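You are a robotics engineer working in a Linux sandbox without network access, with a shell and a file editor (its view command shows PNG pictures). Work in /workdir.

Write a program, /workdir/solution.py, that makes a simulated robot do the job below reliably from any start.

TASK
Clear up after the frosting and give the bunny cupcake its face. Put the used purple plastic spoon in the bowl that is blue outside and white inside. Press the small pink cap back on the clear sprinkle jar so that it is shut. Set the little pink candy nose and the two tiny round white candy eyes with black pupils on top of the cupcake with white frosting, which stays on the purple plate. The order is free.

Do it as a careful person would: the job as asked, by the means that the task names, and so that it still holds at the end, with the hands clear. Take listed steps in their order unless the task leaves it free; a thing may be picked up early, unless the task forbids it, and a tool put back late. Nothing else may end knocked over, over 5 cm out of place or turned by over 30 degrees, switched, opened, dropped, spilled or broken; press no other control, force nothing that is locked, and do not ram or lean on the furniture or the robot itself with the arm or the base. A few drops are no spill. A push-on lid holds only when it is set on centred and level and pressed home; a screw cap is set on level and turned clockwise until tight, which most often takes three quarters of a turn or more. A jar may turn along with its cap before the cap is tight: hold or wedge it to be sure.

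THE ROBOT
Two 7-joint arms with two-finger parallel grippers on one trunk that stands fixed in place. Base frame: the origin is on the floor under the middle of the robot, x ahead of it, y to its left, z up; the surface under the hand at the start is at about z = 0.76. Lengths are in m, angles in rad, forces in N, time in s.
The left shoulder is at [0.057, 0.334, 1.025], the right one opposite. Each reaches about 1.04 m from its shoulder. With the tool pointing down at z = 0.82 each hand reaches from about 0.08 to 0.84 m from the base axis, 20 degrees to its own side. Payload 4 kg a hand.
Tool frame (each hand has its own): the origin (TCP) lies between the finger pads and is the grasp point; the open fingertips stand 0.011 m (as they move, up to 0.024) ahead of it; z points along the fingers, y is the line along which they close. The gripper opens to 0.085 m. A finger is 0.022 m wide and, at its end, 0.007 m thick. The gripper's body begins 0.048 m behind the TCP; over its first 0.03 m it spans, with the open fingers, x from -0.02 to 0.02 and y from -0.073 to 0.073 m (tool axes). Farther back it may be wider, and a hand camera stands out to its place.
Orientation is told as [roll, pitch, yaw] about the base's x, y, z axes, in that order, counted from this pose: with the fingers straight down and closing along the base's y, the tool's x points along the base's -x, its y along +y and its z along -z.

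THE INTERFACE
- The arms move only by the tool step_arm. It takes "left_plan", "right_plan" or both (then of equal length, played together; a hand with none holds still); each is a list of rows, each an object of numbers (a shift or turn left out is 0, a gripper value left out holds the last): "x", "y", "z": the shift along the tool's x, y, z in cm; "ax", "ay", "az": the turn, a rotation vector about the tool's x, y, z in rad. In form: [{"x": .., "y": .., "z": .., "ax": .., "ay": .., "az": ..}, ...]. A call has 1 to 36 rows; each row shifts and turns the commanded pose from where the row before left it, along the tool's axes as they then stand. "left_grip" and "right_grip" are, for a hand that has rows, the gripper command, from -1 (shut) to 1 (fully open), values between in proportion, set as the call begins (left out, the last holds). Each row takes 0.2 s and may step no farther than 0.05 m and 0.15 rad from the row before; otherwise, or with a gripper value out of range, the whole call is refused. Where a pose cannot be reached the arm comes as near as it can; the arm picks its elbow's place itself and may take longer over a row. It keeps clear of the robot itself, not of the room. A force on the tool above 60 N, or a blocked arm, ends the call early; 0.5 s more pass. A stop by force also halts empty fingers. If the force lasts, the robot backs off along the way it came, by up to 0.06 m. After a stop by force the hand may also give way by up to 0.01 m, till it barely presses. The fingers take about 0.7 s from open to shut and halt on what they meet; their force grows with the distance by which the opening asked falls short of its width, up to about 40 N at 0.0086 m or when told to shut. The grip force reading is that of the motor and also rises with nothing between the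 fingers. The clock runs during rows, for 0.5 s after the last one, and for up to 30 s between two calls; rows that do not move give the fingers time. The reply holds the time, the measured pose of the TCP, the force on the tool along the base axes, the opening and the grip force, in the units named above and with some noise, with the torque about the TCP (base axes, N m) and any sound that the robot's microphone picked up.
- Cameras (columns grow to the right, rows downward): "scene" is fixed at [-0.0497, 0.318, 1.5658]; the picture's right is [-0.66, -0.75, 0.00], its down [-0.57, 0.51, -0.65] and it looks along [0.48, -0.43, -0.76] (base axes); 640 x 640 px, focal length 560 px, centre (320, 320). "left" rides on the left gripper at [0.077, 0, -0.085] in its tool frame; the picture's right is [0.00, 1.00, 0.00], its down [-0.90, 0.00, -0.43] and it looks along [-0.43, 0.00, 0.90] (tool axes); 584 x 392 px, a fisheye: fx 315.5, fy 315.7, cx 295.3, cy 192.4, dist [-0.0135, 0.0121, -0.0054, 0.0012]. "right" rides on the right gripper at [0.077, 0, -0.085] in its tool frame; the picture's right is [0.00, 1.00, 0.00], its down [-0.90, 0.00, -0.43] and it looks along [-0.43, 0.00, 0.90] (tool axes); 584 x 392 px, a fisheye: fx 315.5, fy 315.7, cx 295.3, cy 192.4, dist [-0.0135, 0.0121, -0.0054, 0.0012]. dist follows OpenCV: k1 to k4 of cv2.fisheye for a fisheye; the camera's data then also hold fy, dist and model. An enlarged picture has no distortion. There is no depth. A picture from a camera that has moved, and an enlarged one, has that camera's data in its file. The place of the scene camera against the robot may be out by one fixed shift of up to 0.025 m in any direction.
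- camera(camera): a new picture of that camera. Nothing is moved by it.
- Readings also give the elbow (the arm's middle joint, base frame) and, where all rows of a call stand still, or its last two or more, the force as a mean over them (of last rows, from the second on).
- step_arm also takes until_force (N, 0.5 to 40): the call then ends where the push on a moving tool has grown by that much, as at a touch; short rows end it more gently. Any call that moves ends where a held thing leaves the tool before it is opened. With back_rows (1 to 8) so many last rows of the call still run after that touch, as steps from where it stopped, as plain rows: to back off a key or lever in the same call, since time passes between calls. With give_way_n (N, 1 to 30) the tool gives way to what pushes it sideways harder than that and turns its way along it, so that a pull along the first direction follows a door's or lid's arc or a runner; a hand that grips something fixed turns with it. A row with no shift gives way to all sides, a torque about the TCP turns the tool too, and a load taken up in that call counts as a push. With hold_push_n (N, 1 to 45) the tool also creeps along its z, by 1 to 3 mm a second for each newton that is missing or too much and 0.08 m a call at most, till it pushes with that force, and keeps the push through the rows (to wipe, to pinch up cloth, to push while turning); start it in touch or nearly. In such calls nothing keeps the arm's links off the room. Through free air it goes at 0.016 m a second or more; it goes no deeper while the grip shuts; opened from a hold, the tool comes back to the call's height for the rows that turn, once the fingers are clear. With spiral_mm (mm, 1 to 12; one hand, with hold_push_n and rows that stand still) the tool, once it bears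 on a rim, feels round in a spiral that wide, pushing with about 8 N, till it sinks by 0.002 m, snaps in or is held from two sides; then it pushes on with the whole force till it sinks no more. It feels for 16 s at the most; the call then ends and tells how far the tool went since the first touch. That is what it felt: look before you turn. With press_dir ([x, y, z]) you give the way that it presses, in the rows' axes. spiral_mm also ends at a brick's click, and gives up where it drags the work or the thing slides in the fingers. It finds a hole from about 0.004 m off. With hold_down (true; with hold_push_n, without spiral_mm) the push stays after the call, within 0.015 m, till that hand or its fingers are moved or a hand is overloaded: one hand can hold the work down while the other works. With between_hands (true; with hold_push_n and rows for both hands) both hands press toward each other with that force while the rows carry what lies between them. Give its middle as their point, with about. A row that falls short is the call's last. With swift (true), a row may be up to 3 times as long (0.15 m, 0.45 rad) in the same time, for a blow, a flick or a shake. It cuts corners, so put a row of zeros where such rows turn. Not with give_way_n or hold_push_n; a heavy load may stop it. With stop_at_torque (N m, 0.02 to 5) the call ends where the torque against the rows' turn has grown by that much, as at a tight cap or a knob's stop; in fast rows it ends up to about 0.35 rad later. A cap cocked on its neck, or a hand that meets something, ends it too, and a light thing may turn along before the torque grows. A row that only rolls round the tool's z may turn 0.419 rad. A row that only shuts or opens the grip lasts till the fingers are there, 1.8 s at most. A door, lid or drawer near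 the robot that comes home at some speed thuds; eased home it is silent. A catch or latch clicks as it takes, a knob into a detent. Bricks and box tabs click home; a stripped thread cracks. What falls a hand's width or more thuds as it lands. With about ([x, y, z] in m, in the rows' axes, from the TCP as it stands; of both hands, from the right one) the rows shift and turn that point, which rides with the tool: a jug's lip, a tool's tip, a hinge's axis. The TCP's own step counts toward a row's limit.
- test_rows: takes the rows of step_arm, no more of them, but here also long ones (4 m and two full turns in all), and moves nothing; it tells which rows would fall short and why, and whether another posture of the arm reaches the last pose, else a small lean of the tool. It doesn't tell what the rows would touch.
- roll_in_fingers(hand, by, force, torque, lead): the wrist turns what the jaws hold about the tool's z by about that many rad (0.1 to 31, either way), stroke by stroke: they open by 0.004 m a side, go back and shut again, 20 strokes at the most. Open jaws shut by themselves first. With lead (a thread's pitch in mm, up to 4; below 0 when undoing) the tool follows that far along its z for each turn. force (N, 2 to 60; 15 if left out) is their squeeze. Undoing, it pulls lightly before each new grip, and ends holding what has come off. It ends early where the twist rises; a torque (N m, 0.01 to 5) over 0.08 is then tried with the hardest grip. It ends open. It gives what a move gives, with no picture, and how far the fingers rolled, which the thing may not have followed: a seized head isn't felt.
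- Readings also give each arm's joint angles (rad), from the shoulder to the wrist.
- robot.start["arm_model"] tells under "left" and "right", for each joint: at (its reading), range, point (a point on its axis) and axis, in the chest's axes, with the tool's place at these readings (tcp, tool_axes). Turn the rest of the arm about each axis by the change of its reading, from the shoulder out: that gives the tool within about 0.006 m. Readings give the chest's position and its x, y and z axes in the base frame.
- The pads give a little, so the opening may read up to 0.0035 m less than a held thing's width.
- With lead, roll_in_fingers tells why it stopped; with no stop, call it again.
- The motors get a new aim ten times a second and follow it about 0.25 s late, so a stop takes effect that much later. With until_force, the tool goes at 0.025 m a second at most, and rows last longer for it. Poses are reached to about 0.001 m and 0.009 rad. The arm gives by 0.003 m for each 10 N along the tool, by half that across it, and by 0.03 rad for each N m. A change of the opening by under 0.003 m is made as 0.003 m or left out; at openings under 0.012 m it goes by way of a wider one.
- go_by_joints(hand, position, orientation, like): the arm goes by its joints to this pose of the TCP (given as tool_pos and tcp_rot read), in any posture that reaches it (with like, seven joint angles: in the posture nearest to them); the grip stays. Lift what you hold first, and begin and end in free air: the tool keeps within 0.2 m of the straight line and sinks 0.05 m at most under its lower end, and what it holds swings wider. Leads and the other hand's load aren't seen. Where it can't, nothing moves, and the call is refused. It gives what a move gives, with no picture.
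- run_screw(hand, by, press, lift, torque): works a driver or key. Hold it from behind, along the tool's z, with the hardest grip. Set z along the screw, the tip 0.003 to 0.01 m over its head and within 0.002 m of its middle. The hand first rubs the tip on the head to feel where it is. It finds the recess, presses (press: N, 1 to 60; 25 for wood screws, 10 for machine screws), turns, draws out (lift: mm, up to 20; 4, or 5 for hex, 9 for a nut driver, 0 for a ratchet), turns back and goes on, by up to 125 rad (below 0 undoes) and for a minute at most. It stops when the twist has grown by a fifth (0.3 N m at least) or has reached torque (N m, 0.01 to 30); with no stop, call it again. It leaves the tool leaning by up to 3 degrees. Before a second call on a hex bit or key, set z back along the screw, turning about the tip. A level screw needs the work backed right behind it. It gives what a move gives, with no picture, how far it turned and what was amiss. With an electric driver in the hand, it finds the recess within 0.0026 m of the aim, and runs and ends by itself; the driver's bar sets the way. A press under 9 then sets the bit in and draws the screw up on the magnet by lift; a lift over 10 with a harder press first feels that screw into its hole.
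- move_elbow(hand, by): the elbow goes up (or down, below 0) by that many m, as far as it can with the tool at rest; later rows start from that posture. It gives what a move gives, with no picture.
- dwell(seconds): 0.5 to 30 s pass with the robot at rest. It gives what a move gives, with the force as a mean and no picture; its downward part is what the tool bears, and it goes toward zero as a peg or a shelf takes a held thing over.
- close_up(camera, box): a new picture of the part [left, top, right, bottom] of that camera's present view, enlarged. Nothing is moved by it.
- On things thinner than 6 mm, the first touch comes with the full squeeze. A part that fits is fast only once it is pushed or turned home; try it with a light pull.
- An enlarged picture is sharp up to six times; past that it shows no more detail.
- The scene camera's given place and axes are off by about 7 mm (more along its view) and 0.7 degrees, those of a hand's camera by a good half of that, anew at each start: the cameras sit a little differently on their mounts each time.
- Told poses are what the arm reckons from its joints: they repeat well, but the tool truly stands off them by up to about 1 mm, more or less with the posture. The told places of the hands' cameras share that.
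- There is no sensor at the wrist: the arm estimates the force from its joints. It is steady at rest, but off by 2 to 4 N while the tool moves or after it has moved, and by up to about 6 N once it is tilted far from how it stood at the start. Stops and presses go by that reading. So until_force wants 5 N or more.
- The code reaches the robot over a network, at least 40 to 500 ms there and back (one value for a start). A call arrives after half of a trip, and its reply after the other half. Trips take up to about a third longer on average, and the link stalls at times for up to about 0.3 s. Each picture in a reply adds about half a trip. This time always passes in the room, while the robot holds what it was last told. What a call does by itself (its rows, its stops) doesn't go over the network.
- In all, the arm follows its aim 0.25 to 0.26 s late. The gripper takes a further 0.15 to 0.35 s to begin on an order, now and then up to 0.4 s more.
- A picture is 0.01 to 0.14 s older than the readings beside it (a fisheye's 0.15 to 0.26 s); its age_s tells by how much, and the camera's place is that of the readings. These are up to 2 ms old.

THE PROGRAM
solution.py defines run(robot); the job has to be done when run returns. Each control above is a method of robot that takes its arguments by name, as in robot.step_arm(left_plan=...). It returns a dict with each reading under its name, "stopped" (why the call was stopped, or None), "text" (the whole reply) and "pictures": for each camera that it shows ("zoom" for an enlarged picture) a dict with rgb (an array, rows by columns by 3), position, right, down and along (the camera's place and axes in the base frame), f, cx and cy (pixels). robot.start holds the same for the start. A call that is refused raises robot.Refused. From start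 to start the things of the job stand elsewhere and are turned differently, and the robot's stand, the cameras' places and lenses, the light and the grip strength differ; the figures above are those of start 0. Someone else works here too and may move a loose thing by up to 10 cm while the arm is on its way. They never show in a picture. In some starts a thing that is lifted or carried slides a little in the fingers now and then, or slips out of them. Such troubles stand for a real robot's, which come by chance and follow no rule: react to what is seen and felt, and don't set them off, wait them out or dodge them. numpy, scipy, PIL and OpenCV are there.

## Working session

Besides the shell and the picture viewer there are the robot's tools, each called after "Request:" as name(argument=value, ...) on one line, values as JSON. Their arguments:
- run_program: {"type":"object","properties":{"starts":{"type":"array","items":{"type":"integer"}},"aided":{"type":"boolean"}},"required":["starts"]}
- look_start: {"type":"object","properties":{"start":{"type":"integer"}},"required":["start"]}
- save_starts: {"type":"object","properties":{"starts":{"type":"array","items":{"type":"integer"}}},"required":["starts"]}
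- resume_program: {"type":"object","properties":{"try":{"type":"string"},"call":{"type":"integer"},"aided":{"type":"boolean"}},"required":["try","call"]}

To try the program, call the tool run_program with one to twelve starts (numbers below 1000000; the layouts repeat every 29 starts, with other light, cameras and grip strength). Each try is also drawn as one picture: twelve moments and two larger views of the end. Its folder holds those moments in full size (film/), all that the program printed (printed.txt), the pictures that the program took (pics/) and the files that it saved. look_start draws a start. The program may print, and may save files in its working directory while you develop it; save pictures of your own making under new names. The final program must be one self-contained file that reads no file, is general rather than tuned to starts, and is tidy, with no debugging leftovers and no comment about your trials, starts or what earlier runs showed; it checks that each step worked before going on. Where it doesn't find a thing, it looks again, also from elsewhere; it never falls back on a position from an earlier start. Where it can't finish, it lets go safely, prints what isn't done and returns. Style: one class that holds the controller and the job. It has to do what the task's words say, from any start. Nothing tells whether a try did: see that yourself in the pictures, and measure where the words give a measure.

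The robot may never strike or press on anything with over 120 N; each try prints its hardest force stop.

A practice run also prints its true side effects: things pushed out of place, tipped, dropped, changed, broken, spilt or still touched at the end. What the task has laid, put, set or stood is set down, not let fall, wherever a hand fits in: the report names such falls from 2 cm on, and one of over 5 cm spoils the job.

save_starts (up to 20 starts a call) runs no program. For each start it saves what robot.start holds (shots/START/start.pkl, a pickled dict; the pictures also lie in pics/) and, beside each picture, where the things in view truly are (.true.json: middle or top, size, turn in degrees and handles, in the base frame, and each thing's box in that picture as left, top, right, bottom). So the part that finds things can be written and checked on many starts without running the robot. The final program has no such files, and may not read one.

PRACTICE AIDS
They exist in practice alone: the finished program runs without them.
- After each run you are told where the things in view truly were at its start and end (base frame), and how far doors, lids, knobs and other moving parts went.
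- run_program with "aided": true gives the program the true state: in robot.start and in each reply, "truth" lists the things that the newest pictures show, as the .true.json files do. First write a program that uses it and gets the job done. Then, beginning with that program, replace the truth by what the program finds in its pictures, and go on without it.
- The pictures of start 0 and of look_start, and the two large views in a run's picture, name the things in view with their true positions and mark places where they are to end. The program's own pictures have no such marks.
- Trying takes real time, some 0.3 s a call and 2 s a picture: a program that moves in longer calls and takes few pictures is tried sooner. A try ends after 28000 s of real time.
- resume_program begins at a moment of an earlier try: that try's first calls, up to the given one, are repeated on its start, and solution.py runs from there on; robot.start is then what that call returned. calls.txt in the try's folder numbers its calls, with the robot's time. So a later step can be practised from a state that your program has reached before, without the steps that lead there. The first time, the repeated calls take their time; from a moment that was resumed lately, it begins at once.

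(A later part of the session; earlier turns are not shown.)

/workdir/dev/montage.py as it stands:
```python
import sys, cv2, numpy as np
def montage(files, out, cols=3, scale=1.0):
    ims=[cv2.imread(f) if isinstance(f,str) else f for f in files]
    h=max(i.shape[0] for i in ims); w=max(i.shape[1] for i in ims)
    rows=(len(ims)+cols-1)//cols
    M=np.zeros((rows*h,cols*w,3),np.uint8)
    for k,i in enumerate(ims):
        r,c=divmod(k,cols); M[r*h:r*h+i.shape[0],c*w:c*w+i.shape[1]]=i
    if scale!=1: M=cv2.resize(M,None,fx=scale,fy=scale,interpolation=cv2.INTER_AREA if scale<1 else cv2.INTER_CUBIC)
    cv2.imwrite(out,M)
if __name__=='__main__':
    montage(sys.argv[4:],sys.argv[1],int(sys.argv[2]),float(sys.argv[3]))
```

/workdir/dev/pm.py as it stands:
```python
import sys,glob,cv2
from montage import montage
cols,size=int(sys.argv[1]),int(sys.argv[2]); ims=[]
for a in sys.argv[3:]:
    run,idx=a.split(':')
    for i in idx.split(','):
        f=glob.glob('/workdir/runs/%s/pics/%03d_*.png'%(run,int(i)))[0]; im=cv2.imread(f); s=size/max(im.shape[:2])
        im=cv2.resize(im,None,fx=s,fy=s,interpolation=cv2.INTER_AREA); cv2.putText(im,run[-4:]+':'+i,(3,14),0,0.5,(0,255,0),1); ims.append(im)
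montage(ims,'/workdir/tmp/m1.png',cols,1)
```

Request:
run_program(starts=[4091,4092,4093,4094,4095,4096,4097,4098,4099,4100,4101,4102])

```text
start 4091: the program ran to its end; ended at 265 s after 151 calls; force stops 0; side effects: none; picture: runs/051_start4091/film.png
truly, at the start (base frame, m): plastic spoon middle [0.396, -0.376, 0.766], turned -75.0 degrees; cereal bowl middle [0.56, -0.25, 0.794], turned 90.0 degrees; sprinkle jar middle [0.394, 0.26, 0.812], turned -150.0 degrees; candy nose middle [0.374, -0.217, 0.762], turned 90.0 degrees; frosted cupcake middle [0.397, -0.081, 0.789]; candy eye middle [0.582, -0.129, 0.762], turned -9.0 degrees; candy eye middle [0.53, -0.136, 0.762], turned 114.0 degrees; jar cap middle [0.43, 0.14, 0.765], turned 90.0 degrees; sugar bunny ear middle [0.437, -0.139, 0.765], turned 114.0 degrees; sugar bunny ear middle [0.449, -0.112, 0.765], turned 98.0 degrees; liquorice whisker middle [0.373, -0.143, 0.764], turned 150.0 degrees; plastic plate middle [0.395, -0.1, 0.77], turned 93.0 degrees; liquorice whisker middle [0.361, -0.118, 0.764], turned 120.0 degrees; golden syrup bottle flip lid middle [0.62, 0.4, 0.931], turned to -0.0 degrees (shut 0.0, open 150.0); liquorice whisker middle [0.34, -0.094, 0.764], turned 90.0 degrees; turntable platter middle [0.665, -0.53, 0.823], turned to 0.0 degrees (shut 0.0, open 360.0)
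truly, at the end (base frame, m): plastic spoon middle [0.553, -0.224, 0.808], turned -76.0 degrees; cereal bowl middle [0.56, -0.25, 0.794], turned 90.0 degrees; sprinkle jar middle [0.394, 0.255, 0.812], turned -151.0 degrees; candy nose middle [0.418, -0.081, 0.811], turned 93.0 degrees; frosted cupcake middle [0.397, -0.081, 0.789]; candy eye middle [0.404, -0.065, 0.812], turned -124.0 degrees; candy eye middle [0.404, -0.097, 0.813], turned 60.0 degrees; jar cap middle [0.394, 0.255, 0.861], turned 87.0 degrees; golden syrup bottle flip lid middle [0.62, 0.4, 0.931], turned to -0.0 degrees (shut 0.0, open 150.0); plastic spoon middle [0.455, 0.375, 0.766], turned -174.0 degrees; cooling rack middle [0.5, 0.59, 0.769], turned -180.0 degrees; golden syrup bottle middle [0.62, 0.4, 0.843], turned 110.0 degrees; turntable platter middle [0.665, -0.53, 0.823], turned to 0.0 degrees (shut 0.0, open 360.0); liquorice whisker middle [0.373, -0.143, 0.764], turned 150.0 degrees; sugar bunny ear middle [0.437, -0.139, 0.765], turned 114.0 degrees
truly, parts that move: golden syrup bottle flip lid turns from 0 (shut) to 150 (open) degrees: -0 at the start, -0 to -0 on the way, -0 at the end; turntable platter turns from 0 (shut) to 360 (open) degrees: 0 at the start, 0 to 0 on the way, 0 at the end

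start 4092: the program ran to its end; ended at 330 s after 161 calls; force stops 0; side effects: none; picture: runs/051_start4092/film.png
truly, at the start (base frame, m): plastic spoon middle [0.466, -0.508, 0.766], turned -103.0 degrees; cereal bowl middle [0.565, -0.293, 0.794], turned 90.0 degrees; sprinkle jar middle [0.356, 0.061, 0.812], turned 21.0 degrees; candy nose middle [0.724, -0.061, 0.762], turned -2.0 degrees; frosted cupcake middle [0.402, -0.124, 0.789]; jar cap middle [0.48, 0.14, 0.765], turned 90.0 degrees; plastic spoon middle [0.46, 0.332, 0.766], turned -174.0 degrees; plastic plate middle [0.4, -0.143, 0.77], turned 93.0 degrees; liquorice whisker middle [0.378, -0.186, 0.764], turned 150.0 degrees; sugar bunny ear middle [0.442, -0.182, 0.765], turned 114.0 degrees; liquorice whisker middle [0.366, -0.161, 0.764], turned 120.0 degrees; sugar bunny ear middle [0.454, -0.155, 0.765], turned 98.0 degrees; liquorice whisker middle [0.346, -0.137, 0.764], turned 90.0 degrees; golden syrup bottle flip lid middle [0.67, 0.4, 0.931], turned to -0.0 degrees (shut 0.0, open 150.0); golden syrup bottle middle [0.67, 0.4, 0.843], turned 110.0 degrees
truly, at the end (base frame, m): plastic spoon middle [0.572, -0.265, 0.806], turned -107.0 degrees; cereal bowl middle [0.565, -0.293, 0.794], turned 90.0 degrees; sprinkle jar middle [0.357, 0.057, 0.812], turned 23.0 degrees; candy nose middle [0.427, -0.123, 0.81], turned 6.0 degrees; frosted cupcake middle [0.402, -0.124, 0.789]; candy eye middle [0.408, -0.142, 0.813], turned 1.0 degrees; candy eye middle [0.411, -0.109, 0.812], turned 82.0 degrees; plain cupcake in a blue case middle [0.44, 0.555, 0.801]; plastic spoon middle [0.46, 0.332, 0.766], turned -174.0 degrees; golden syrup bottle flip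 lid middle [0.67, 0.4, 0.931], turned to -0.0 degrees (shut 0.0, open 150.0); plain cupcake in a pink case middle [0.549, 0.63, 0.801]; cooling rack middle [0.55, 0.59, 0.769], turned -180.0 degrees; golden syrup bottle middle [0.67, 0.4, 0.843], turned 110.0 degrees; plain cupcake in a yellow case middle [0.659, 0.551, 0.802]; liquorice whisker middle [0.378, -0.186, 0.764], turned 150.0 degrees; sugar bunny ear middle [0.442, -0.182, 0.765], turned 114.0 degrees
truly, parts that move: golden syrup bottle flip lid turns from 0 (shut) to 150 (open) degrees: -0 at the start, -0 to -0 on the way, -0 at the end; turntable platter turns from 0 (shut) to 360 (open) degrees: 0 at the start, 0 to 0 on the way, 0 at the end

start 4093: the program ran to its end; ended at 354 s after 156 calls; force stops 0; side effects: none; picture: runs/051_start4093/film.png
truly, at the start (base frame, m): plastic spoon middle [0.353, -0.277, 0.766], turned -125.0 degrees; cereal bowl middle [0.544, -0.2, 0.794], turned 90.0 degrees; sprinkle jar middle [0.648, 0.265, 0.812], turned -85.0 degrees; candy nose middle [0.614, 0.208, 0.762], turned 3.0 degrees; frosted cupcake middle [0.381, -0.031, 0.789]; candy eye middle [0.576, 0.244, 0.762], turned -142.0 degrees; candy eye middle [0.657, 0.119, 0.762], turned -160.0 degrees; golden syrup bottle flip lid middle [0.57, 0.45, 0.931], turned to -0.0 degrees (shut 0.0, open 150.0); golden syrup bottle middle [0.57, 0.45, 0.843], turned 110.0 degrees; sugar bunny ear middle [0.421, -0.089, 0.765], turned 114.0 degrees; sugar bunny ear middle [0.433, -0.062, 0.765], turned 98.0 degrees; plastic plate middle [0.379, -0.05, 0.77], turned 93.0 degrees; jar cap middle [0.38, 0.19, 0.765], turned 90.0 degrees; liquorice whisker middle [0.357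, -0.093, 0.764], turned 150.0 degrees; liquorice whisker middle [0.345, -0.068, 0.764], turned 120.0 degrees; plastic spoon middle [0.439, 0.425, 0.766], turned -174.0 degrees
truly, at the end (base frame, m): plastic spoon middle [0.558, -0.177, 0.807], turned -125.0 degrees; cereal bowl middle [0.544, -0.2, 0.794], turned 90.0 degrees; sprinkle jar middle [0.649, 0.261, 0.812], turned -86.0 degrees; candy nose middle [0.404, -0.031, 0.811], turned 7.0 degrees; frosted cupcake middle [0.381, -0.031, 0.789]; candy eye middle [0.387, -0.014, 0.812], turned -48.0 degrees; candy eye middle [0.386, -0.049, 0.813], turned 118.0 degrees; plain cupcake in a blue case middle [0.34, 0.605, 0.801]; plastic spoon middle [0.439, 0.425, 0.766], turned -174.0 degrees; golden syrup bottle middle [0.57, 0.45, 0.843], turned 110.0 degrees; cooling rack middle [0.45, 0.64, 0.769], turned -180.0 degrees; plain cupcake in a yellow case middle [0.559, 0.601, 0.802]; turntable platter middle [0.615, -0.48, 0.823], turned to 0.0 degrees (shut 0.0, open 360.0); cake turntable middle [0.615, -0.48, 0.786], turned 90.0 degrees; jar cap middle [0.649, 0.261, 0.861], turned 88.0 degrees
truly, parts that move: golden syrup bottle flip lid turns from 0 (shut) to 150 (open) degrees: -0 at the start, -0 to -0 on the way, -0 at the end; turntable platter turns from 0 (shut) to 360 (open) degrees: 0 at the start, 0 to 0 on the way, 0 at the end

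start 4094: the program ran to its end; ended at 272 s after 147 calls; force stops 0; side effects: none; picture: runs/051_start4094/film.png
truly, at the start (base frame, m): plastic spoon middle [0.487, -0.32, 0.766], turned 39.0 degrees; cereal bowl middle [0.489, -0.153, 0.794], turned -98.0 degrees; sprinkle jar middle [0.469, 0.398, 0.812], turned 113.0 degrees; candy nose middle [0.58, 0.053, 0.762], turned 8.0 degrees; frosted cupcake middle [0.352, 0.063, 0.789]; golden syrup bottle flip lid middle [0.62, 0.5, 0.931], turned to -0.0 degrees (shut 0.0, open 150.0); golden syrup bottle middle [0.62, 0.5, 0.843], turned 110.0 degrees; sugar bunny ear middle [0.392, 0.005, 0.765], turned 114.0 degrees; sugar bunny ear middle [0.404, 0.032, 0.765], turned 98.0 degrees; liquorice whisker middle [0.328, 0.001, 0.764], turned 150.0 degrees; plastic plate middle [0.35, 0.044, 0.77], turned 93.0 degrees; liquorice whisker middle [0.316, 0.026, 0.764], turned 120.0 degrees; plastic spoon middle [0.41, 0.519, 0.766], turned -174.0 degrees; liquorice whisker middle [0.295, 0.05, 0.764], turned 90.0 degrees; jar cap middle [0.43, 0.24, 0.765], turned 90.0 degrees; plain cupcake in a blue case middle [0.39, 0.654, 0.801]
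truly, at the end (base frame, m): plastic spoon middle [0.496, -0.179, 0.808], turned 108.0 degrees; cereal bowl middle [0.489, -0.153, 0.794], turned -98.0 degrees; sprinkle jar middle [0.469, 0.401, 0.812], turned 114.0 degrees; candy nose middle [0.376, 0.062, 0.811], turned 23.0 degrees; frosted cupcake middle [0.352, 0.063, 0.789]; candy eye middle [0.359, 0.078, 0.812], turned -64.0 degrees; candy eye middle [0.357, 0.045, 0.813], turned -48.0 degrees; jar cap middle [0.469, 0.401, 0.861], turned 90.0 degrees; plastic spoon middle [0.41, 0.519, 0.766], turned -174.0 degrees; plain cupcake in a blue case middle [0.39, 0.654, 0.801]; cooling rack middle [0.5, 0.69, 0.769], turned 180.0 degrees; plain cupcake in a pink case middle [0.5, 0.73, 0.801]; turntable platter middle [0.665, -0.43, 0.823], turned to 0.0 degrees (shut 0.0, open 360.0)
truly, parts that move: golden syrup bottle flip lid turns from 0 (shut) to 150 (open) degrees: -0 at the start, -0 to -0 on the way, -0 at the end; turntable platter turns from 0 (shut) to 360 (open) degrees: 0 at the start, 0 to 0 on the way, 0 at the end

start 4095: the program ran to its end; ended at 355 s after 181 calls; force stops 0; side effects: none; picture: runs/051_start4095/film.png
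truly, at the start (base frame, m): plastic spoon middle [0.381, -0.454, 0.766], turned -122.0 degrees; cereal bowl middle [0.515, -0.276, 0.794], turned 90.0 degrees; sprinkle jar middle [0.615, 0.217, 0.812], turned -84.0 degrees; candy nose middle [0.488, -0.096, 0.762], turned -45.0 degrees; frosted cupcake middle [0.352, -0.107, 0.789]; sugar bunny ear middle [0.392, -0.165, 0.765], turned 114.0 degrees; sugar bunny ear middle [0.404, -0.138, 0.765], turned 98.0 degrees; liquorice whisker middle [0.328, -0.169, 0.764], turned 150.0 degrees; plastic plate middle [0.35, -0.126, 0.77], turned 93.0 degrees; turntable platter middle [0.665, -0.48, 0.823], turned to 0.0 degrees (shut 0.0, open 360.0); liquorice whisker middle [0.316, -0.144, 0.764], turned 120.0 degrees; jar cap middle [0.43, 0.19, 0.765], turned 90.0 degrees; liquorice whisker middle [0.296, -0.12, 0.764], turned 90.0 degrees; plastic plate middle [0.695, -0.266, 0.77], turned 86.0 degrees; sugar bunny ear middle [0.698, -0.304, 0.765], turned -100.0 degrees; golden syrup bottle flip lid middle [0.62, 0.45, 0.931], turned to -0.0 degrees (shut 0.0, open 150.0)
truly, at the end (base frame, m): plastic spoon middle [0.529, -0.252, 0.807], turned -121.0 degrees; cereal bowl middle [0.515, -0.276, 0.794], turned 90.0 degrees; sprinkle jar middle [0.616, 0.214, 0.812], turned -85.0 degrees; candy nose middle [0.376, -0.104, 0.81], turned 24.0 degrees; frosted cupcake middle [0.352, -0.107, 0.789]; candy eye middle [0.36, -0.123, 0.813], turned 73.0 degrees; candy eye middle [0.357, -0.092, 0.812], turned -38.0 degrees; plain cupcake in a blue case middle [0.39, 0.605, 0.801]; golden syrup bottle flip lid middle [0.62, 0.45, 0.931], turned to -0.0 degrees (shut 0.0, open 150.0); plastic spoon middle [0.41,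 0.349, 0.766], turned -174.0 degrees; golden syrup bottle middle [0.62, 0.45, 0.843], turned 110.0 degrees; cooling rack middle [0.5, 0.64, 0.769], turned -180.0 degrees; plain cupcake in a pink case middle [0.499, 0.68, 0.801]; plain cupcake in a yellow case middle [0.609, 0.601, 0.802]; turntable platter middle [0.665, -0.48, 0.823], turned to 0.0 degrees (shut 0.0, open 360.0); jar cap middle [0.616, 0.214, 0.861], turned 94.0 degrees
truly, parts that move: turntable platter turns from 0 (shut) to 360 (open) degrees: 0 at the start, 0 to 0 on the way, 0 at the end; golden syrup bottle flip lid turns from 0 (shut) to 150 (open) degrees: -0 at the start, -0 to -0 on the way, -0 at the end
At the nose: the nose has been moved, or is hidden from this side
At the nose: stopped in row 6 (right hand): the held thing left the tool; the commanded pose is now the measured one

start 4096: the program ran to its end; ended at 279 s after 154 calls; force stops 0; side effects: none; picture: runs/051_start4096/film.png
truly, at the start (base frame, m): plastic spoon middle [0.408, -0.302, 0.766], turned 22.0 degrees; cereal bowl middle [0.515, -0.124, 0.794], turned 90.0 degrees; sprinkle jar middle [0.726, 0.337, 0.812], turned 66.0 degrees; candy nose middle [0.53, 0.106, 0.762], turned 101.0 degrees; frosted cupcake middle [0.352, 0.045, 0.789]; candy eye middle [0.353, 0.228, 0.762], turned 113.0 degrees; candy eye middle [0.56, 0.131, 0.762], turned 139.0 degrees; golden syrup bottle flip lid middle [0.62, 0.5, 0.931], turned to -0.0 degrees (shut 0.0, open 150.0); jar cap middle [0.43, 0.24, 0.765], turned 90.0 degrees; sugar bunny ear middle [0.392, -0.013, 0.765], turned 114.0 degrees; golden syrup bottle middle [0.62, 0.5, 0.843], turned 110.0 degrees; sugar bunny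 ear middle [0.404, 0.014, 0.765], turned 98.0 degrees; plastic spoon middle [0.41, 0.501, 0.766], turned -174.0 degrees; liquorice whisker middle [0.328, -0.017, 0.764], turned 150.0 degrees; plastic plate middle [0.35, 0.026, 0.77], turned 93.0 degrees; liquorice whisker middle [0.316, 0.008, 0.764], turned 120.0 degrees
truly, at the end (base frame, m): plastic spoon middle [0.504, -0.1, 0.808], turned -61.0 degrees; cereal bowl middle [0.515, -0.124, 0.794], turned 90.0 degrees; sprinkle jar middle [0.727, 0.339, 0.812], turned 66.0 degrees; candy nose middle [0.373, 0.044, 0.811], turned 106.0 degrees; frosted cupcake middle [0.352, 0.045, 0.789]; candy eye middle [0.361, 0.062, 0.811], turned -170.0 degrees; candy eye middle [0.355, 0.029, 0.812], turned 134.0 degrees; plastic spoon middle [0.41, 0.501, 0.766], turned -174.0 degrees; golden syrup bottle flip lid middle [0.62, 0.5, 0.931], turned to -0.0 degrees (shut 0.0, open 150.0); golden syrup bottle middle [0.62, 0.5, 0.843], turned 110.0 degrees; cooling rack middle [0.5, 0.69, 0.769], turned 180.0 degrees; plain cupcake in a pink case middle [0.5, 0.73, 0.801]; turntable platter middle [0.665, -0.43, 0.823], turned to 0.0 degrees (shut 0.0, open 360.0); plain cupcake in a yellow case middle [0.61, 0.651, 0.802]; cake turntable middle [0.665, -0.43, 0.786], turned 90.0 degrees; jar cap middle [0.727, 0.339, 0.861], turned 99.0 degrees
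truly, parts that move: golden syrup bottle flip lid turns from 0 (shut) to 150 (open) degrees: -0 at the start, -0 to -0 on the way, -0 at the end; turntable platter turns from 0 (shut) to 360 (open) degrees: 0 at the start, 0 to 0 on the way, 0 at the end

start 4097: the program ran to its end; ended at 327 s after 172 calls; force stops 0; side effects: none; picture: runs/051_start4097/film.png
truly, at the start (base frame, m): plastic spoon middle [0.43, -0.424, 0.766], turned 28.0 degrees; cereal bowl middle [0.515, -0.208, 0.794], turned 90.0 degrees; sprinkle jar middle [0.544, 0.303, 0.812], turned 164.0 degrees; candy nose middle [0.514, 0.147, 0.762], turned -90.0 degrees; frosted cupcake middle [0.352, -0.039, 0.789]; golden syrup bottle flip lid middle [0.62, 0.4, 0.931], turned to -0.0 degrees (shut 0.0, open 150.0); golden syrup bottle middle [0.62, 0.4, 0.843], turned 110.0 degrees; jar cap middle [0.43, 0.14, 0.765], turned 90.0 degrees; plastic spoon middle [0.41, 0.417, 0.766], turned -174.0 degrees; sugar bunny ear middle [0.392, -0.097, 0.765], turned 114.0 degrees; sugar bunny ear middle [0.404, -0.07, 0.765], turned 98.0 degrees; liquorice whisker middle [0.328, -0.101, 0.764], turned 150.0 degrees; plastic plate middle [0.35, -0.058, 0.77], turned 93.0 degrees; liquorice whisker middle [0.316, -0.076, 0.764], turned 120.0 degrees; ramekin middle [0.725, 0.345, 0.783], turned 90.0 degrees; liquorice whisker middle [0.295, -0.052, 0.764], turned 90.0 degrees
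truly, at the end (base frame, m): plastic spoon middle [0.519, -0.236, 0.806], turned 100.0 degrees; cereal bowl middle [0.515, -0.208, 0.794], turned 90.0 degrees; sprinkle jar middle [0.546, 0.298, 0.812], turned 166.0 degrees; candy nose middle [0.376, -0.039, 0.811], turned -98.0 degrees; frosted cupcake middle [0.352, -0.039, 0.789]; candy eye middle [0.359, -0.059, 0.812], turned -15.0 degrees; candy eye middle [0.358, -0.023, 0.812], turned 109.0 degrees; plain cupcake in a blue case middle [0.39, 0.555, 0.801]; plastic spoon middle [0.41, 0.417, 0.766], turned -174.0 degrees; golden syrup bottle flip lid middle [0.62, 0.4, 0.931], turned to -0.0 degrees (shut 0.0, open 150.0); jar cap middle [0.546, 0.298, 0.861], turned 106.0 degrees; plain cupcake in a pink case middle [0.499, 0.63, 0.801]; cooling rack middle [0.5, 0.59, 0.769], turned -180.0 degrees; golden syrup bottle middle [0.62, 0.4, 0.843], turned 110.0 degrees; plain cupcake in a yellow case middle [0.609, 0.551, 0.802]; turntable platter middle [0.665, -0.53, 0.823], turned to 0.0 degrees (shut 0.0, open 360.0)
truly, parts that move: golden syrup bottle flip lid turns from 0 (shut) to 150 (open) degrees: -0 at the start, -0 to -0 on the way, -0 at the end; turntable platter turns from 0 (shut) to 360 (open) degrees: 0 at the start, 0 to 0 on the way, 0 at the end
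At the nose: the nose has been moved, or is hidden from this side

start 4098: the program ran to its end; ended at 320 s after 170 calls; force stops 0; side effects: none; picture: runs/051_start4098/film.png
truly, at the start (base frame, m): plastic spoon middle [0.39, -0.275, 0.766], turned 161.0 degrees; cereal bowl middle [0.631, -0.2, 0.794], turned 90.0 degrees; sprinkle jar middle [0.523, 0.275, 0.812], turned 93.0 degrees; candy nose middle [0.65, 0.084, 0.762], turned 62.0 degrees; frosted cupcake middle [0.468, -0.031, 0.789]; sugar bunny ear middle [0.508, -0.089, 0.765], turned 114.0 degrees; plastic plate middle [0.466, -0.05, 0.77], turned 93.0 degrees; sugar bunny ear middle [0.52, -0.062, 0.765], turned 98.0 degrees; jar cap middle [0.48, 0.19, 0.765], turned 90.0 degrees; golden syrup bottle flip lid middle [0.67, 0.45, 0.931], turned to -0.0 degrees (shut 0.0, open 150.0)
truly, at the end (base frame, m): plastic spoon middle [0.658, -0.207, 0.807], turned 164.0 degrees; cereal bowl middle [0.631, -0.2, 0.794], turned 90.0 degrees; sprinkle jar middle [0.525, 0.271, 0.812], turned 92.0 degrees; candy nose middle [0.492, -0.031, 0.81], turned 63.0 degrees; frosted cupcake middle [0.468, -0.031, 0.789]; candy eye middle [0.473, -0.016, 0.812], turned -179.0 degrees; candy eye middle [0.474, -0.049, 0.813], turned -7.0 degrees; plain cupcake in a blue case middle [0.44, 0.605, 0.801]; jar cap middle [0.525, 0.271, 0.861], turned 90.0 degrees; plastic spoon middle [0.526, 0.425, 0.766], turned -174.0 degrees; golden syrup bottle flip lid middle [0.67, 0.45, 0.931], turned to -0.0 degrees (shut 0.0, open 150.0); cooling rack middle [0.55, 0.64, 0.769], turned -180.0 degrees; plain cupcake in a pink case middle [0.549, 0.68, 0.801]; golden syrup bottle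 middle [0.67, 0.45, 0.843], turned 110.0 degrees; plain cupcake in a yellow case middle [0.659, 0.601, 0.802]; turntable platter middle [0.715, -0.48, 0.823], turned to 0.0 degrees (shut 0.0, open 360.0)
truly, parts that move: golden syrup bottle flip lid turns from 0 (shut) to 150 (open) degrees: -0 at the start, -0 to -0 on the way, -0 at the end; turntable platter turns from 0 (shut) to 360 (open) degrees: 0 at the start, 0 to 0 on the way, 0 at the end
At the nose: the nose has been moved, or is hidden from this side

start 4099: the program ran to its end; ended at 310 s after 162 calls; force stops 0; side effects: none; picture: runs/051_start4099/film.png
truly, at the start (base frame, m): plastic spoon middle [0.337, -0.48, 0.766], turned 9.0 degrees; cereal bowl middle [0.391, -0.308, 0.794], turned -71.0 degrees; sprinkle jar middle [0.615, 0.179, 0.812], turned -54.0 degrees; candy nose middle [0.6, 0.094, 0.762], turned -16.0 degrees; frosted cupcake middle [0.302, -0.042, 0.789]; candy eye middle [0.702, 0.131, 0.762], turned 83.0 degrees; candy eye middle [0.533, 0.096, 0.762], turned -94.0 degrees; jar cap middle [0.38, 0.24, 0.765], turned 90.0 degrees; golden syrup bottle flip lid middle [0.57, 0.5, 0.931], turned to -0.0 degrees (shut 0.0, open 150.0); plastic spoon middle [0.36, 0.414, 0.766], turned -174.0 degrees; sugar bunny ear middle [0.342, -0.1, 0.765], turned 114.0 degrees; sugar bunny ear middle [0.354, -0.073, 0.765], turned 98.0 degrees; plastic plate middle [0.3, -0.061, 0.77], turned 93.0 degrees; liquorice whisker middle [0.278, -0.104, 0.764], turned 150.0 degrees; golden syrup bottle middle [0.57, 0.5, 0.843], turned 110.0 degrees; liquorice whisker middle [0.266, -0.079, 0.764], turned 120.0 degrees
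truly, at the end (base frame, m): plastic spoon middle [0.391, -0.336, 0.806], turned 89.0 degrees; cereal bowl middle [0.391, -0.308, 0.794], turned -71.0 degrees; sprinkle jar middle [0.616, 0.175, 0.812], turned -55.0 degrees; candy nose middle [0.328, -0.043, 0.81], turned -17.0 degrees; frosted cupcake middle [0.302, -0.042, 0.789]; candy eye middle [0.309, -0.027, 0.812], turned 43.0 degrees; candy eye middle [0.306, -0.059, 0.813], turned -142.0 degrees; plastic spoon middle [0.36, 0.414, 0.766], turned -174.0 degrees; golden syrup bottle middle [0.57, 0.5, 0.843], turned 110.0 degrees; plain cupcake in a blue case middle [0.339, 0.655, 0.801]; turntable platter middle [0.615, -0.43, 0.823], turned to 0.0 degrees (shut 0.0, open 360.0); cooling rack middle [0.45, 0.69, 0.769], turned -180.0 degrees; plain cupcake in a yellow case middle [0.559, 0.651, 0.802]; cake turntable middle [0.615, -0.43, 0.786], turned 90.0 degrees; ramekin middle [0.675, 0.445, 0.783], turned 90.0 degrees; jar cap middle [0.616, 0.175, 0.861], turned 91.0 degrees
truly, parts that move: golden syrup bottle flip lid turns from 0 (shut) to 150 (open) degrees: -0 at the start, -0 to -0 on the way, -0 at the end; turntable platter turns from 0 (shut) to 360 (open) degrees: 0 at the start, 0 to 0 on the way, 0 at the end

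start 4100: the program ran to its end; ended at 328 s after 169 calls; force stops 0; side effects: none; picture: runs/051_start4100/film.png
truly, at the start (base frame, m): plastic spoon middle [0.475, -0.588, 0.766], turned -163.0 degrees; cereal bowl middle [0.515, -0.329, 0.794], turned 90.0 degrees; sprinkle jar middle [0.544, 0.045, 0.812], turned -154.0 degrees; candy nose middle [0.63, -0.128, 0.762], turned 135.0 degrees; frosted cupcake middle [0.352, -0.16, 0.789]; jar cap middle [0.43, 0.14, 0.765], turned 90.0 degrees; sugar bunny ear middle [0.392, -0.218, 0.765], turned 114.0 degrees; sugar bunny ear middle [0.404, -0.191, 0.765], turned 98.0 degrees; plastic plate middle [0.35, -0.179, 0.77], turned 93.0 degrees; liquorice whisker middle [0.328, -0.222, 0.764], turned 150.0 degrees; liquorice whisker middle [0.316, -0.197, 0.764], turned 120.0 degrees; liquorice whisker middle [0.296, -0.173, 0.764], turned 90.0 degrees; plastic spoon middle [0.41, 0.296, 0.766], turned -174.0 degrees; golden syrup bottle flip lid middle [0.62, 0.4, 0.931], turned to -0.0 degrees (shut 0.0, open 150.0); golden syrup bottle middle [0.62, 0.4, 0.843], turned 110.0 degrees
truly, at the end (base frame, m): plastic spoon middle [0.542, -0.324, 0.807], turned -174.0 degrees; cereal bowl middle [0.515, -0.329, 0.794], turned 90.0 degrees; sprinkle jar middle [0.545, 0.039, 0.812], turned -152.0 degrees; candy nose middle [0.373, -0.16, 0.811], turned 136.0 degrees; frosted cupcake middle [0.352, -0.16, 0.789]; candy eye middle [0.357, -0.143, 0.812], turned -25.0 degrees; candy eye middle [0.357, -0.176, 0.812], turned 124.0 degrees; plain cupcake in a blue case middle [0.39, 0.555, 0.801]; golden syrup bottle flip lid middle [0.62, 0.4, 0.931], turned to -0.0 degrees (shut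 0.0, open 150.0); plain cupcake in a pink case middle [0.499, 0.63, 0.801]; cooling rack middle [0.5, 0.59, 0.769], turned -180.0 degrees; plastic spoon middle [0.41, 0.296, 0.766], turned -174.0 degrees; golden syrup bottle middle [0.62, 0.4, 0.843], turned 110.0 degrees; plain cupcake in a yellow case middle [0.609, 0.551, 0.802]; liquorice whisker middle [0.328, -0.222, 0.764], turned 150.0 degrees; turntable platter middle [0.665, -0.53, 0.823], turned to 0.0 degrees (shut 0.0, open 360.0)
truly, parts that move: golden syrup bottle flip lid turns from 0 (shut) to 150 (open) degrees: -0 at the start, -0 to -0 on the way, -0 at the end; turntable platter turns from 0 (shut) to 360 (open) degrees: 0 at the start, 0 to 0 on the way, 0 at the end
At the spoon: the spoon is not between the fingers

start 4101: the program ran to its end; ended at 346 s after 159 calls; force stops 0; side effects: none; picture: runs/051_start4101/film.png
truly, at the start (base frame, m): plastic spoon middle [0.437, -0.433, 0.766], turned -29.0 degrees; cereal bowl middle [0.381, -0.28, 0.794], turned -179.0 degrees; sprinkle jar middle [0.766, 0.168, 0.812], turned -121.0 degrees; candy nose middle [0.562, -0.085, 0.762], turned 59.0 degrees; frosted cupcake middle [0.352, -0.075, 0.789]; candy eye middle [0.483, 0.031, 0.762], turned 174.0 degrees; sugar bunny ear middle [0.392, -0.133, 0.765], turned 114.0 degrees; sugar bunny ear middle [0.404, -0.106, 0.765], turned 98.0 degrees; plastic plate middle [0.35, -0.094, 0.77], turned 93.0 degrees; jar cap middle [0.43, 0.19, 0.765], turned 90.0 degrees
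truly, at the end (base frame, m): plastic spoon middle [0.375, -0.256, 0.808], turned -77.0 degrees; cereal bowl middle [0.381, -0.28, 0.794], turned -179.0 degrees; sprinkle jar middle [0.766, 0.165, 0.812], turned -120.0 degrees; candy nose middle [0.375, -0.074, 0.811], turned 67.0 degrees; frosted cupcake middle [0.352, -0.075, 0.789]; candy eye middle [0.358, -0.09, 0.812], turned 126.0 degrees; candy eye middle [0.358, -0.061, 0.812], turned 130.0 degrees; plastic spoon middle [0.41, 0.381, 0.766], turned -174.0 degrees; golden syrup bottle middle [0.62, 0.45, 0.843], turned 110.0 degrees; cooling rack middle [0.5, 0.64, 0.769], turned -180.0 degrees; plain cupcake in a pink case middle [0.499, 0.68, 0.801]; plain cupcake in a yellow case middle [0.609, 0.601, 0.802]; turntable platter middle [0.665, -0.48, 0.823], turned to 0.0 degrees (shut 0.0, open 360.0); cake turntable middle [0.665, -0.48, 0.786], turned 90.0 degrees; liquorice whisker middle [0.328, -0.137, 0.764], turned 150.0 degrees; sugar bunny ear middle [0.392, -0.133, 0.765], turned 114.0 degrees
truly, parts that move: golden syrup bottle flip lid turns from 0 (shut) to 150 (open) degrees: -0 at the start, -0 to -0 on the way, -0 at the end; turntable platter turns from 0 (shut) to 360 (open) degrees: 0 at the start, 0 to 0 on the way, 0 at the end

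start 4102: the program ran to its end; ended at 339 s after 163 calls; force stops 0; side effects: none; picture: runs/051_start4102/film.png
truly, at the start (base frame, m): plastic spoon middle [0.317, -0.291, 0.766], turned 163.0 degrees; cereal bowl middle [0.519, -0.25, 0.794], turned 90.0 degrees; sprinkle jar middle [0.742, 0.074, 0.812], turned 91.0 degrees; candy nose middle [0.564, -0.085, 0.762], turned 53.0 degrees; frosted cupcake middle [0.356, -0.081, 0.789]; golden syrup bottle flip lid middle [0.57, 0.4, 0.931], turned to -0.0 degrees (shut 0.0, open 150.0); golden syrup bottle middle [0.57, 0.4, 0.843], turned 110.0 degrees; jar cap middle [0.38, 0.14, 0.765], turned 90.0 degrees; plastic spoon middle [0.414, 0.375, 0.766], turned -174.0 degrees; ramekin middle [0.675, 0.345, 0.783], turned 90.0 degrees; sugar bunny ear middle [0.396, -0.139, 0.765], turned 114.0 degrees; sugar bunny ear middle [0.408, -0.112, 0.765], turned 98.0 degrees; liquorice whisker middle [0.332, -0.143, 0.764], turned 150.0 degrees; plastic plate middle [0.354, -0.1, 0.77], turned 93.0 degrees; liquorice whisker middle [0.32, -0.118, 0.764], turned 120.0 degrees; liquorice whisker middle [0.299, -0.094, 0.764], turned 90.0 degrees
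truly, at the end (base frame, m): plastic spoon middle [0.546, -0.254, 0.807], turned 166.0 degrees; cereal bowl middle [0.519, -0.25, 0.794], turned 90.0 degrees; sprinkle jar middle [0.746, 0.068, 0.812], turned 89.0 degrees; candy nose middle [0.379, -0.081, 0.811], turned 54.0 degrees; frosted cupcake middle [0.356, -0.081, 0.789]; candy eye middle [0.361, -0.096, 0.812], turned -12.0 degrees; candy eye middle [0.363, -0.066, 0.812], turned 153.0 degrees; plain cupcake in a blue case middle [0.34, 0.554, 0.801]; golden syrup bottle flip lid middle [0.57, 0.4, 0.931], turned to -0.0 degrees (shut 0.0, open 150.0); plain cupcake in a pink case middle [0.45, 0.63, 0.801]; plastic spoon middle [0.414, 0.375, 0.766], turned -174.0 degrees; cooling rack middle [0.45, 0.59, 0.769], turned 180.0 degrees; golden syrup bottle middle [0.57, 0.4, 0.843], turned 110.0 degrees; plain cupcake in a yellow case middle [0.56, 0.551, 0.802]; turntable platter middle [0.615, -0.53, 0.823], turned to 0.0 degrees (shut 0.0, open 360.0); ramekin middle [0.675, 0.345, 0.783], turned 90.0 degrees
truly, parts that move: golden syrup bottle flip lid turns from 0 (shut) to 150 (open) degrees: -0 at the start, -0 to -0 on the way, -0 at the end; turntable platter turns from 0 (shut) to 360 (open) degrees: 0 at the start, 0 to 0 on the way, 0 at the end
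```

```bash
cd /workdir; cmp solution.py dev/final_v4.py && cmp solution.py runs/051_start4102/solution.py && echo same; grep -H . runs/051_*/printed.txt; python3 - <<'E'
import sys,glob,cv2
sys.path.insert(0,'dev')
from montage import montage
ims=[]
for s in (4092,4100,4101,4102):
    F=sorted(glob.glob('runs/051_start%d/film/*.png'%s))
    for k in (7,10,11):
        im=cv2.imread(F[k])[:,120:520].copy(); cv2.putText(im,'%d %s'%(s,F[k].split('_')[-1]),(3,14),0,.5,(0,255,0),1); ims.append(im)
montage(ims,'tmp/m2.png',3,1)
E
for s in 4095 4097 4098 4100; do echo $s; ls runs/051_start$s/pics | grep png | awk -F_ '$1>60' | sed 's/.png//' | tr '\n' ' '; echo; done
```

```text
same
runs/051_start4095/printed.txt:At the nose: the nose has been moved, or is hidden from this side
runs/051_start4095/printed.txt:At the nose: stopped in row 6 (right hand): the held thing left the tool; the commanded pose is now the measured one
runs/051_start4097/printed.txt:At the nose: the nose has been moved, or is hidden from this side
runs/051_start4098/printed.txt:At the nose: the nose has been moved, or is hidden from this side
runs/051_start4100/printed.txt:At the spoon: the spoon is not between the fingers
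4095
061_zoom 076_right 077_zoom 078_right 081_right 082_zoom 085_zoom 090_right 091_zoom 092_right 094_right 095_zoom 098_right 099_zoom 101_zoom 112_right 113_zoom 114_right 116_right 117_zoom 120_zoom 128_right 134_right 135_zoom 136_right 139_right 140_zoom 143_zoom 150_zoom 153_right 159_right 160_zoom 161_right 165_left 166_zoom 168_zoom 175_zoom 178_left 184_left 185_zoom 186_left 189_right 190_right 193_right 195_right 205_right 213_right 214_right 
4097
069_zoom 083_right 084_zoom 085_right 089_left 090_zoom 092_zoom 099_right 100_zoom 101_right 105_left 106_zoom 108_left 109_zoom 111_zoom 120_left 125_left 126_zoom 128_left 130_left 131_zoom 134_zoom 141_zoom 145_left 150_left 151_zoom 152_left 155_left 156_zoom 158_zoom 165_zoom 168_left 174_left 175_zoom 176_left 179_right 180_right 183_right 185_right 195_right 203_right 204_right 
4098
061_zoom 077_right 078_zoom 079_right 083_left 084_zoom 087_zoom 093_right 094_zoom 095_right 099_left 100_zoom 103_left 104_zoom 106_zoom 114_left 120_left 121_zoom 122_left 125_left 126_zoom 128_zoom 137_zoom 141_left 146_left 147_zoom 148_left 151_left 152_zoom 154_zoom 163_zoom 166_left 172_left 173_zoom 174_left 178_right 179_right 181_right 183_right 193_right 201_right 202_right 
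4100
062_zoom 077_right 078_zoom 079_right 082_right 083_zoom 085_zoom 094_right 100_right 101_zoom 102_right 105_right 106_zoom 108_zoom 116_zoom 120_right 126_right 127_zoom 128_right 130_right 131_zoom 133_zoom 143_zoom 146_right 152_right 153_zoom 154_right 156_right 158_right 160_right 162_right 176_right 177_right 179_right 183_right 193_right 201_right 202_right 
```

View /workdir/tmp/m2.png

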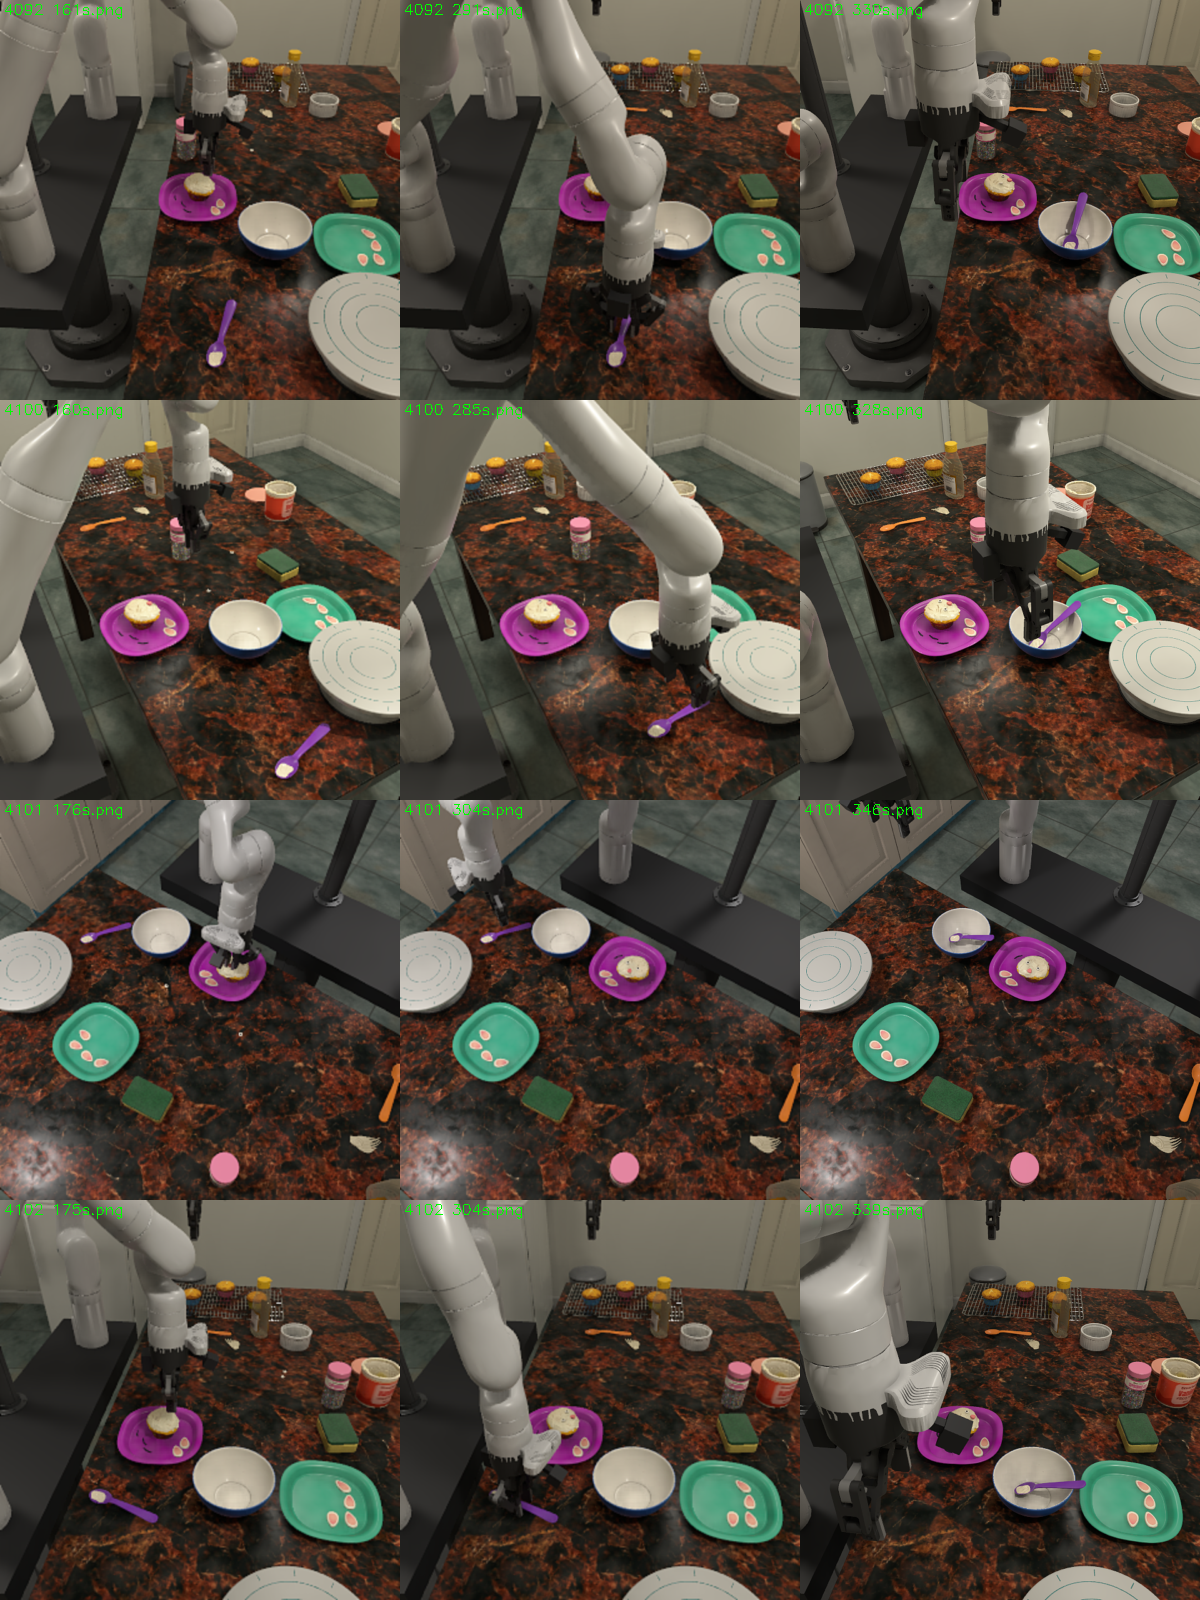

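```bash
cd /workdir/dev; python3 pm.py 6 230 051_start4095:82,85,95,99,101,113,117,120,135,185 051_start4097:90,92,109,175 051_start4098:84,87,104,173 051_start4100:156,158,160,162,176,177,179,183,193,202; sed -n '128,150p' ../runs/051_start4100/calls.txt | tr '\n' ';'
```

```text
128 238.2 s camera;129 238.7 s camera;130 242.5 s step_arm;131 242.7 s camera;132 247.2 s step_arm;133 247.4 s camera;134 249.7 s step_arm;135 251.6 s step_arm;136 254.5 s step_arm;137 255.4 s step_arm;138 257.3 s step_arm;139 258.8 s step_arm;140 260.3 s step_arm;141 262.2 s step_arm;142 264.1 s step_arm;143 267.6 s step_arm;144 271.8 s step_arm;145 272.0 s camera;146 272.4 s camera;147 276.9 s step_arm;148 277.1 s camera;149 280.2 s step_arm;150 285.1 s step_arm;
```

View /workdir/tmp/m1.png

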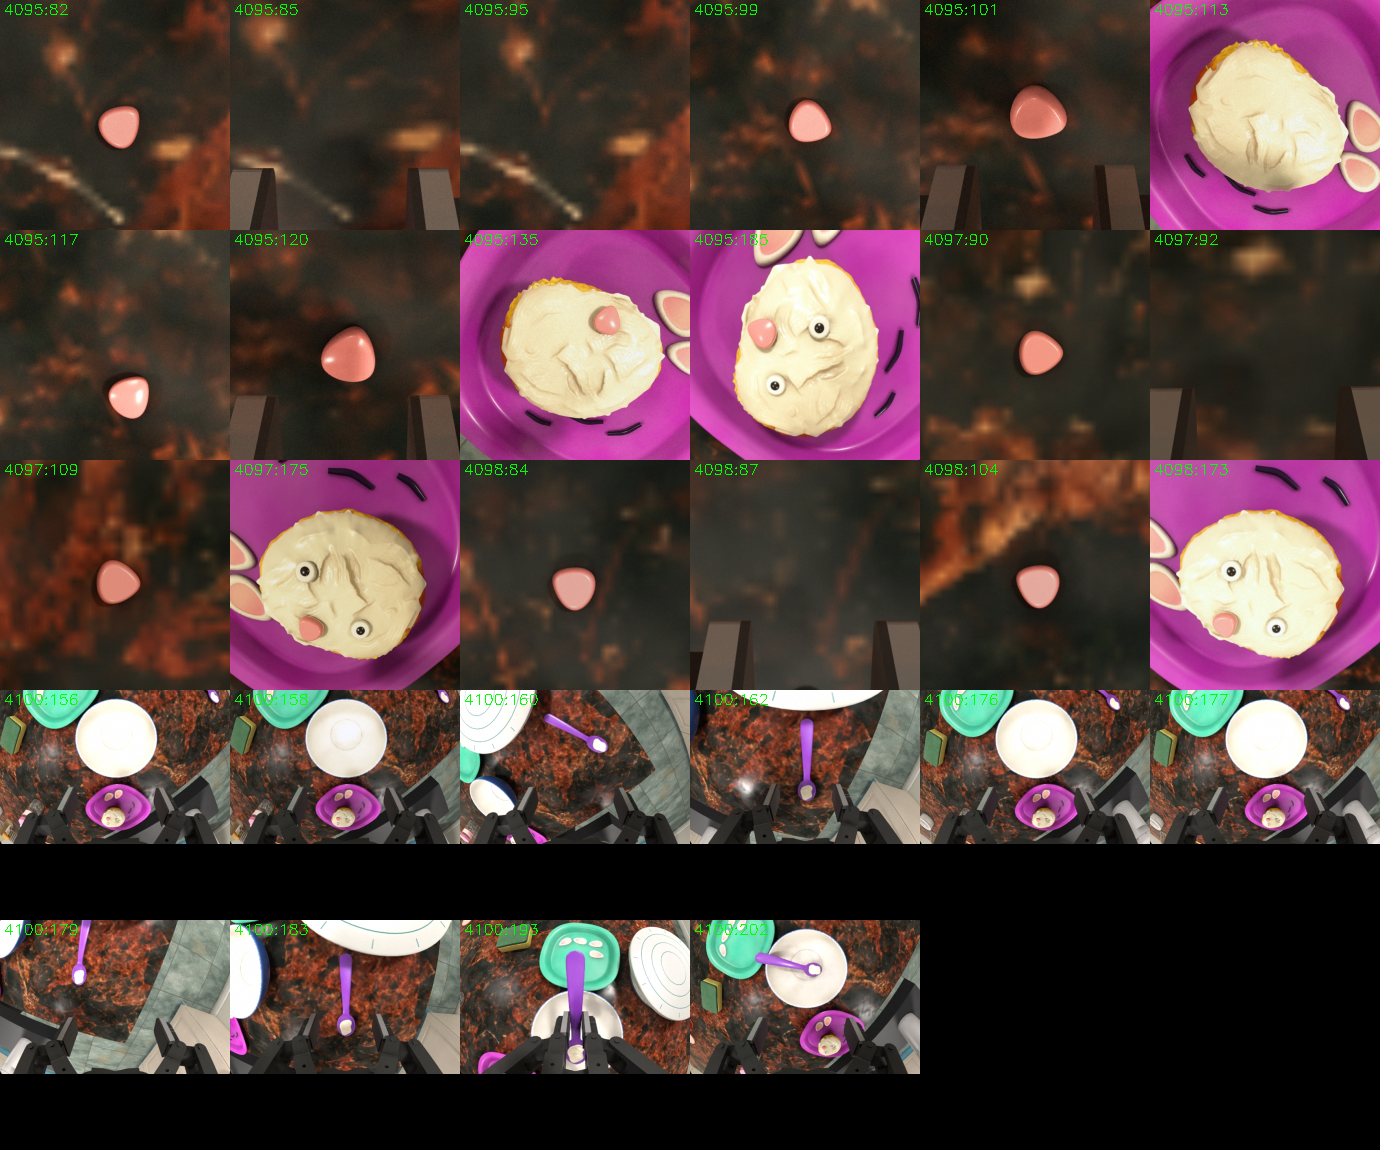

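```bash
cd /workdir
grep -nE "open\(|pickle|truth|imwrite|imread|np\.(load|save)|sleep|TODO|debug|trial|start [0-9]" solution.py; echo "--"; grep -nE "^(class|def|import|from) " solution.py; grep -n "print(" solution.py; awk 'length>120' solution.py | wc -l
python3 - <<'E'
import ast,re
s=open('/workdir/solution.py').read(); t=ast.parse(s)
names=[n.name for n in ast.walk(t) if isinstance(n,ast.FunctionDef)]+[x.id for n in t.body if isinstance(n,ast.Assign) for x in n.targets]
print('unused:',[n for n in names if len(re.findall(r'\b%s\b'%n,s))<2 and not n.startswith(('score_','__'))])
E
cmp solution.py runs/051_start4091/solution.py && echo "solution.py is the file that was run"
```

```text
--
2:import itertools
4:import cv2
5:import numpy as np
6:from scipy import ndimage
7:from scipy.optimize import least_squares, minimize
8:from scipy.spatial.transform import Rotation
55:class CupcakeJob:
1501:def run(robot):
1178:                print("While backing off:", trouble)
1482:            print("At the %s: %s" % (name, trouble))
1498:                print("Not done:", undone)
0
unused: []
solution.py is the file that was run
```

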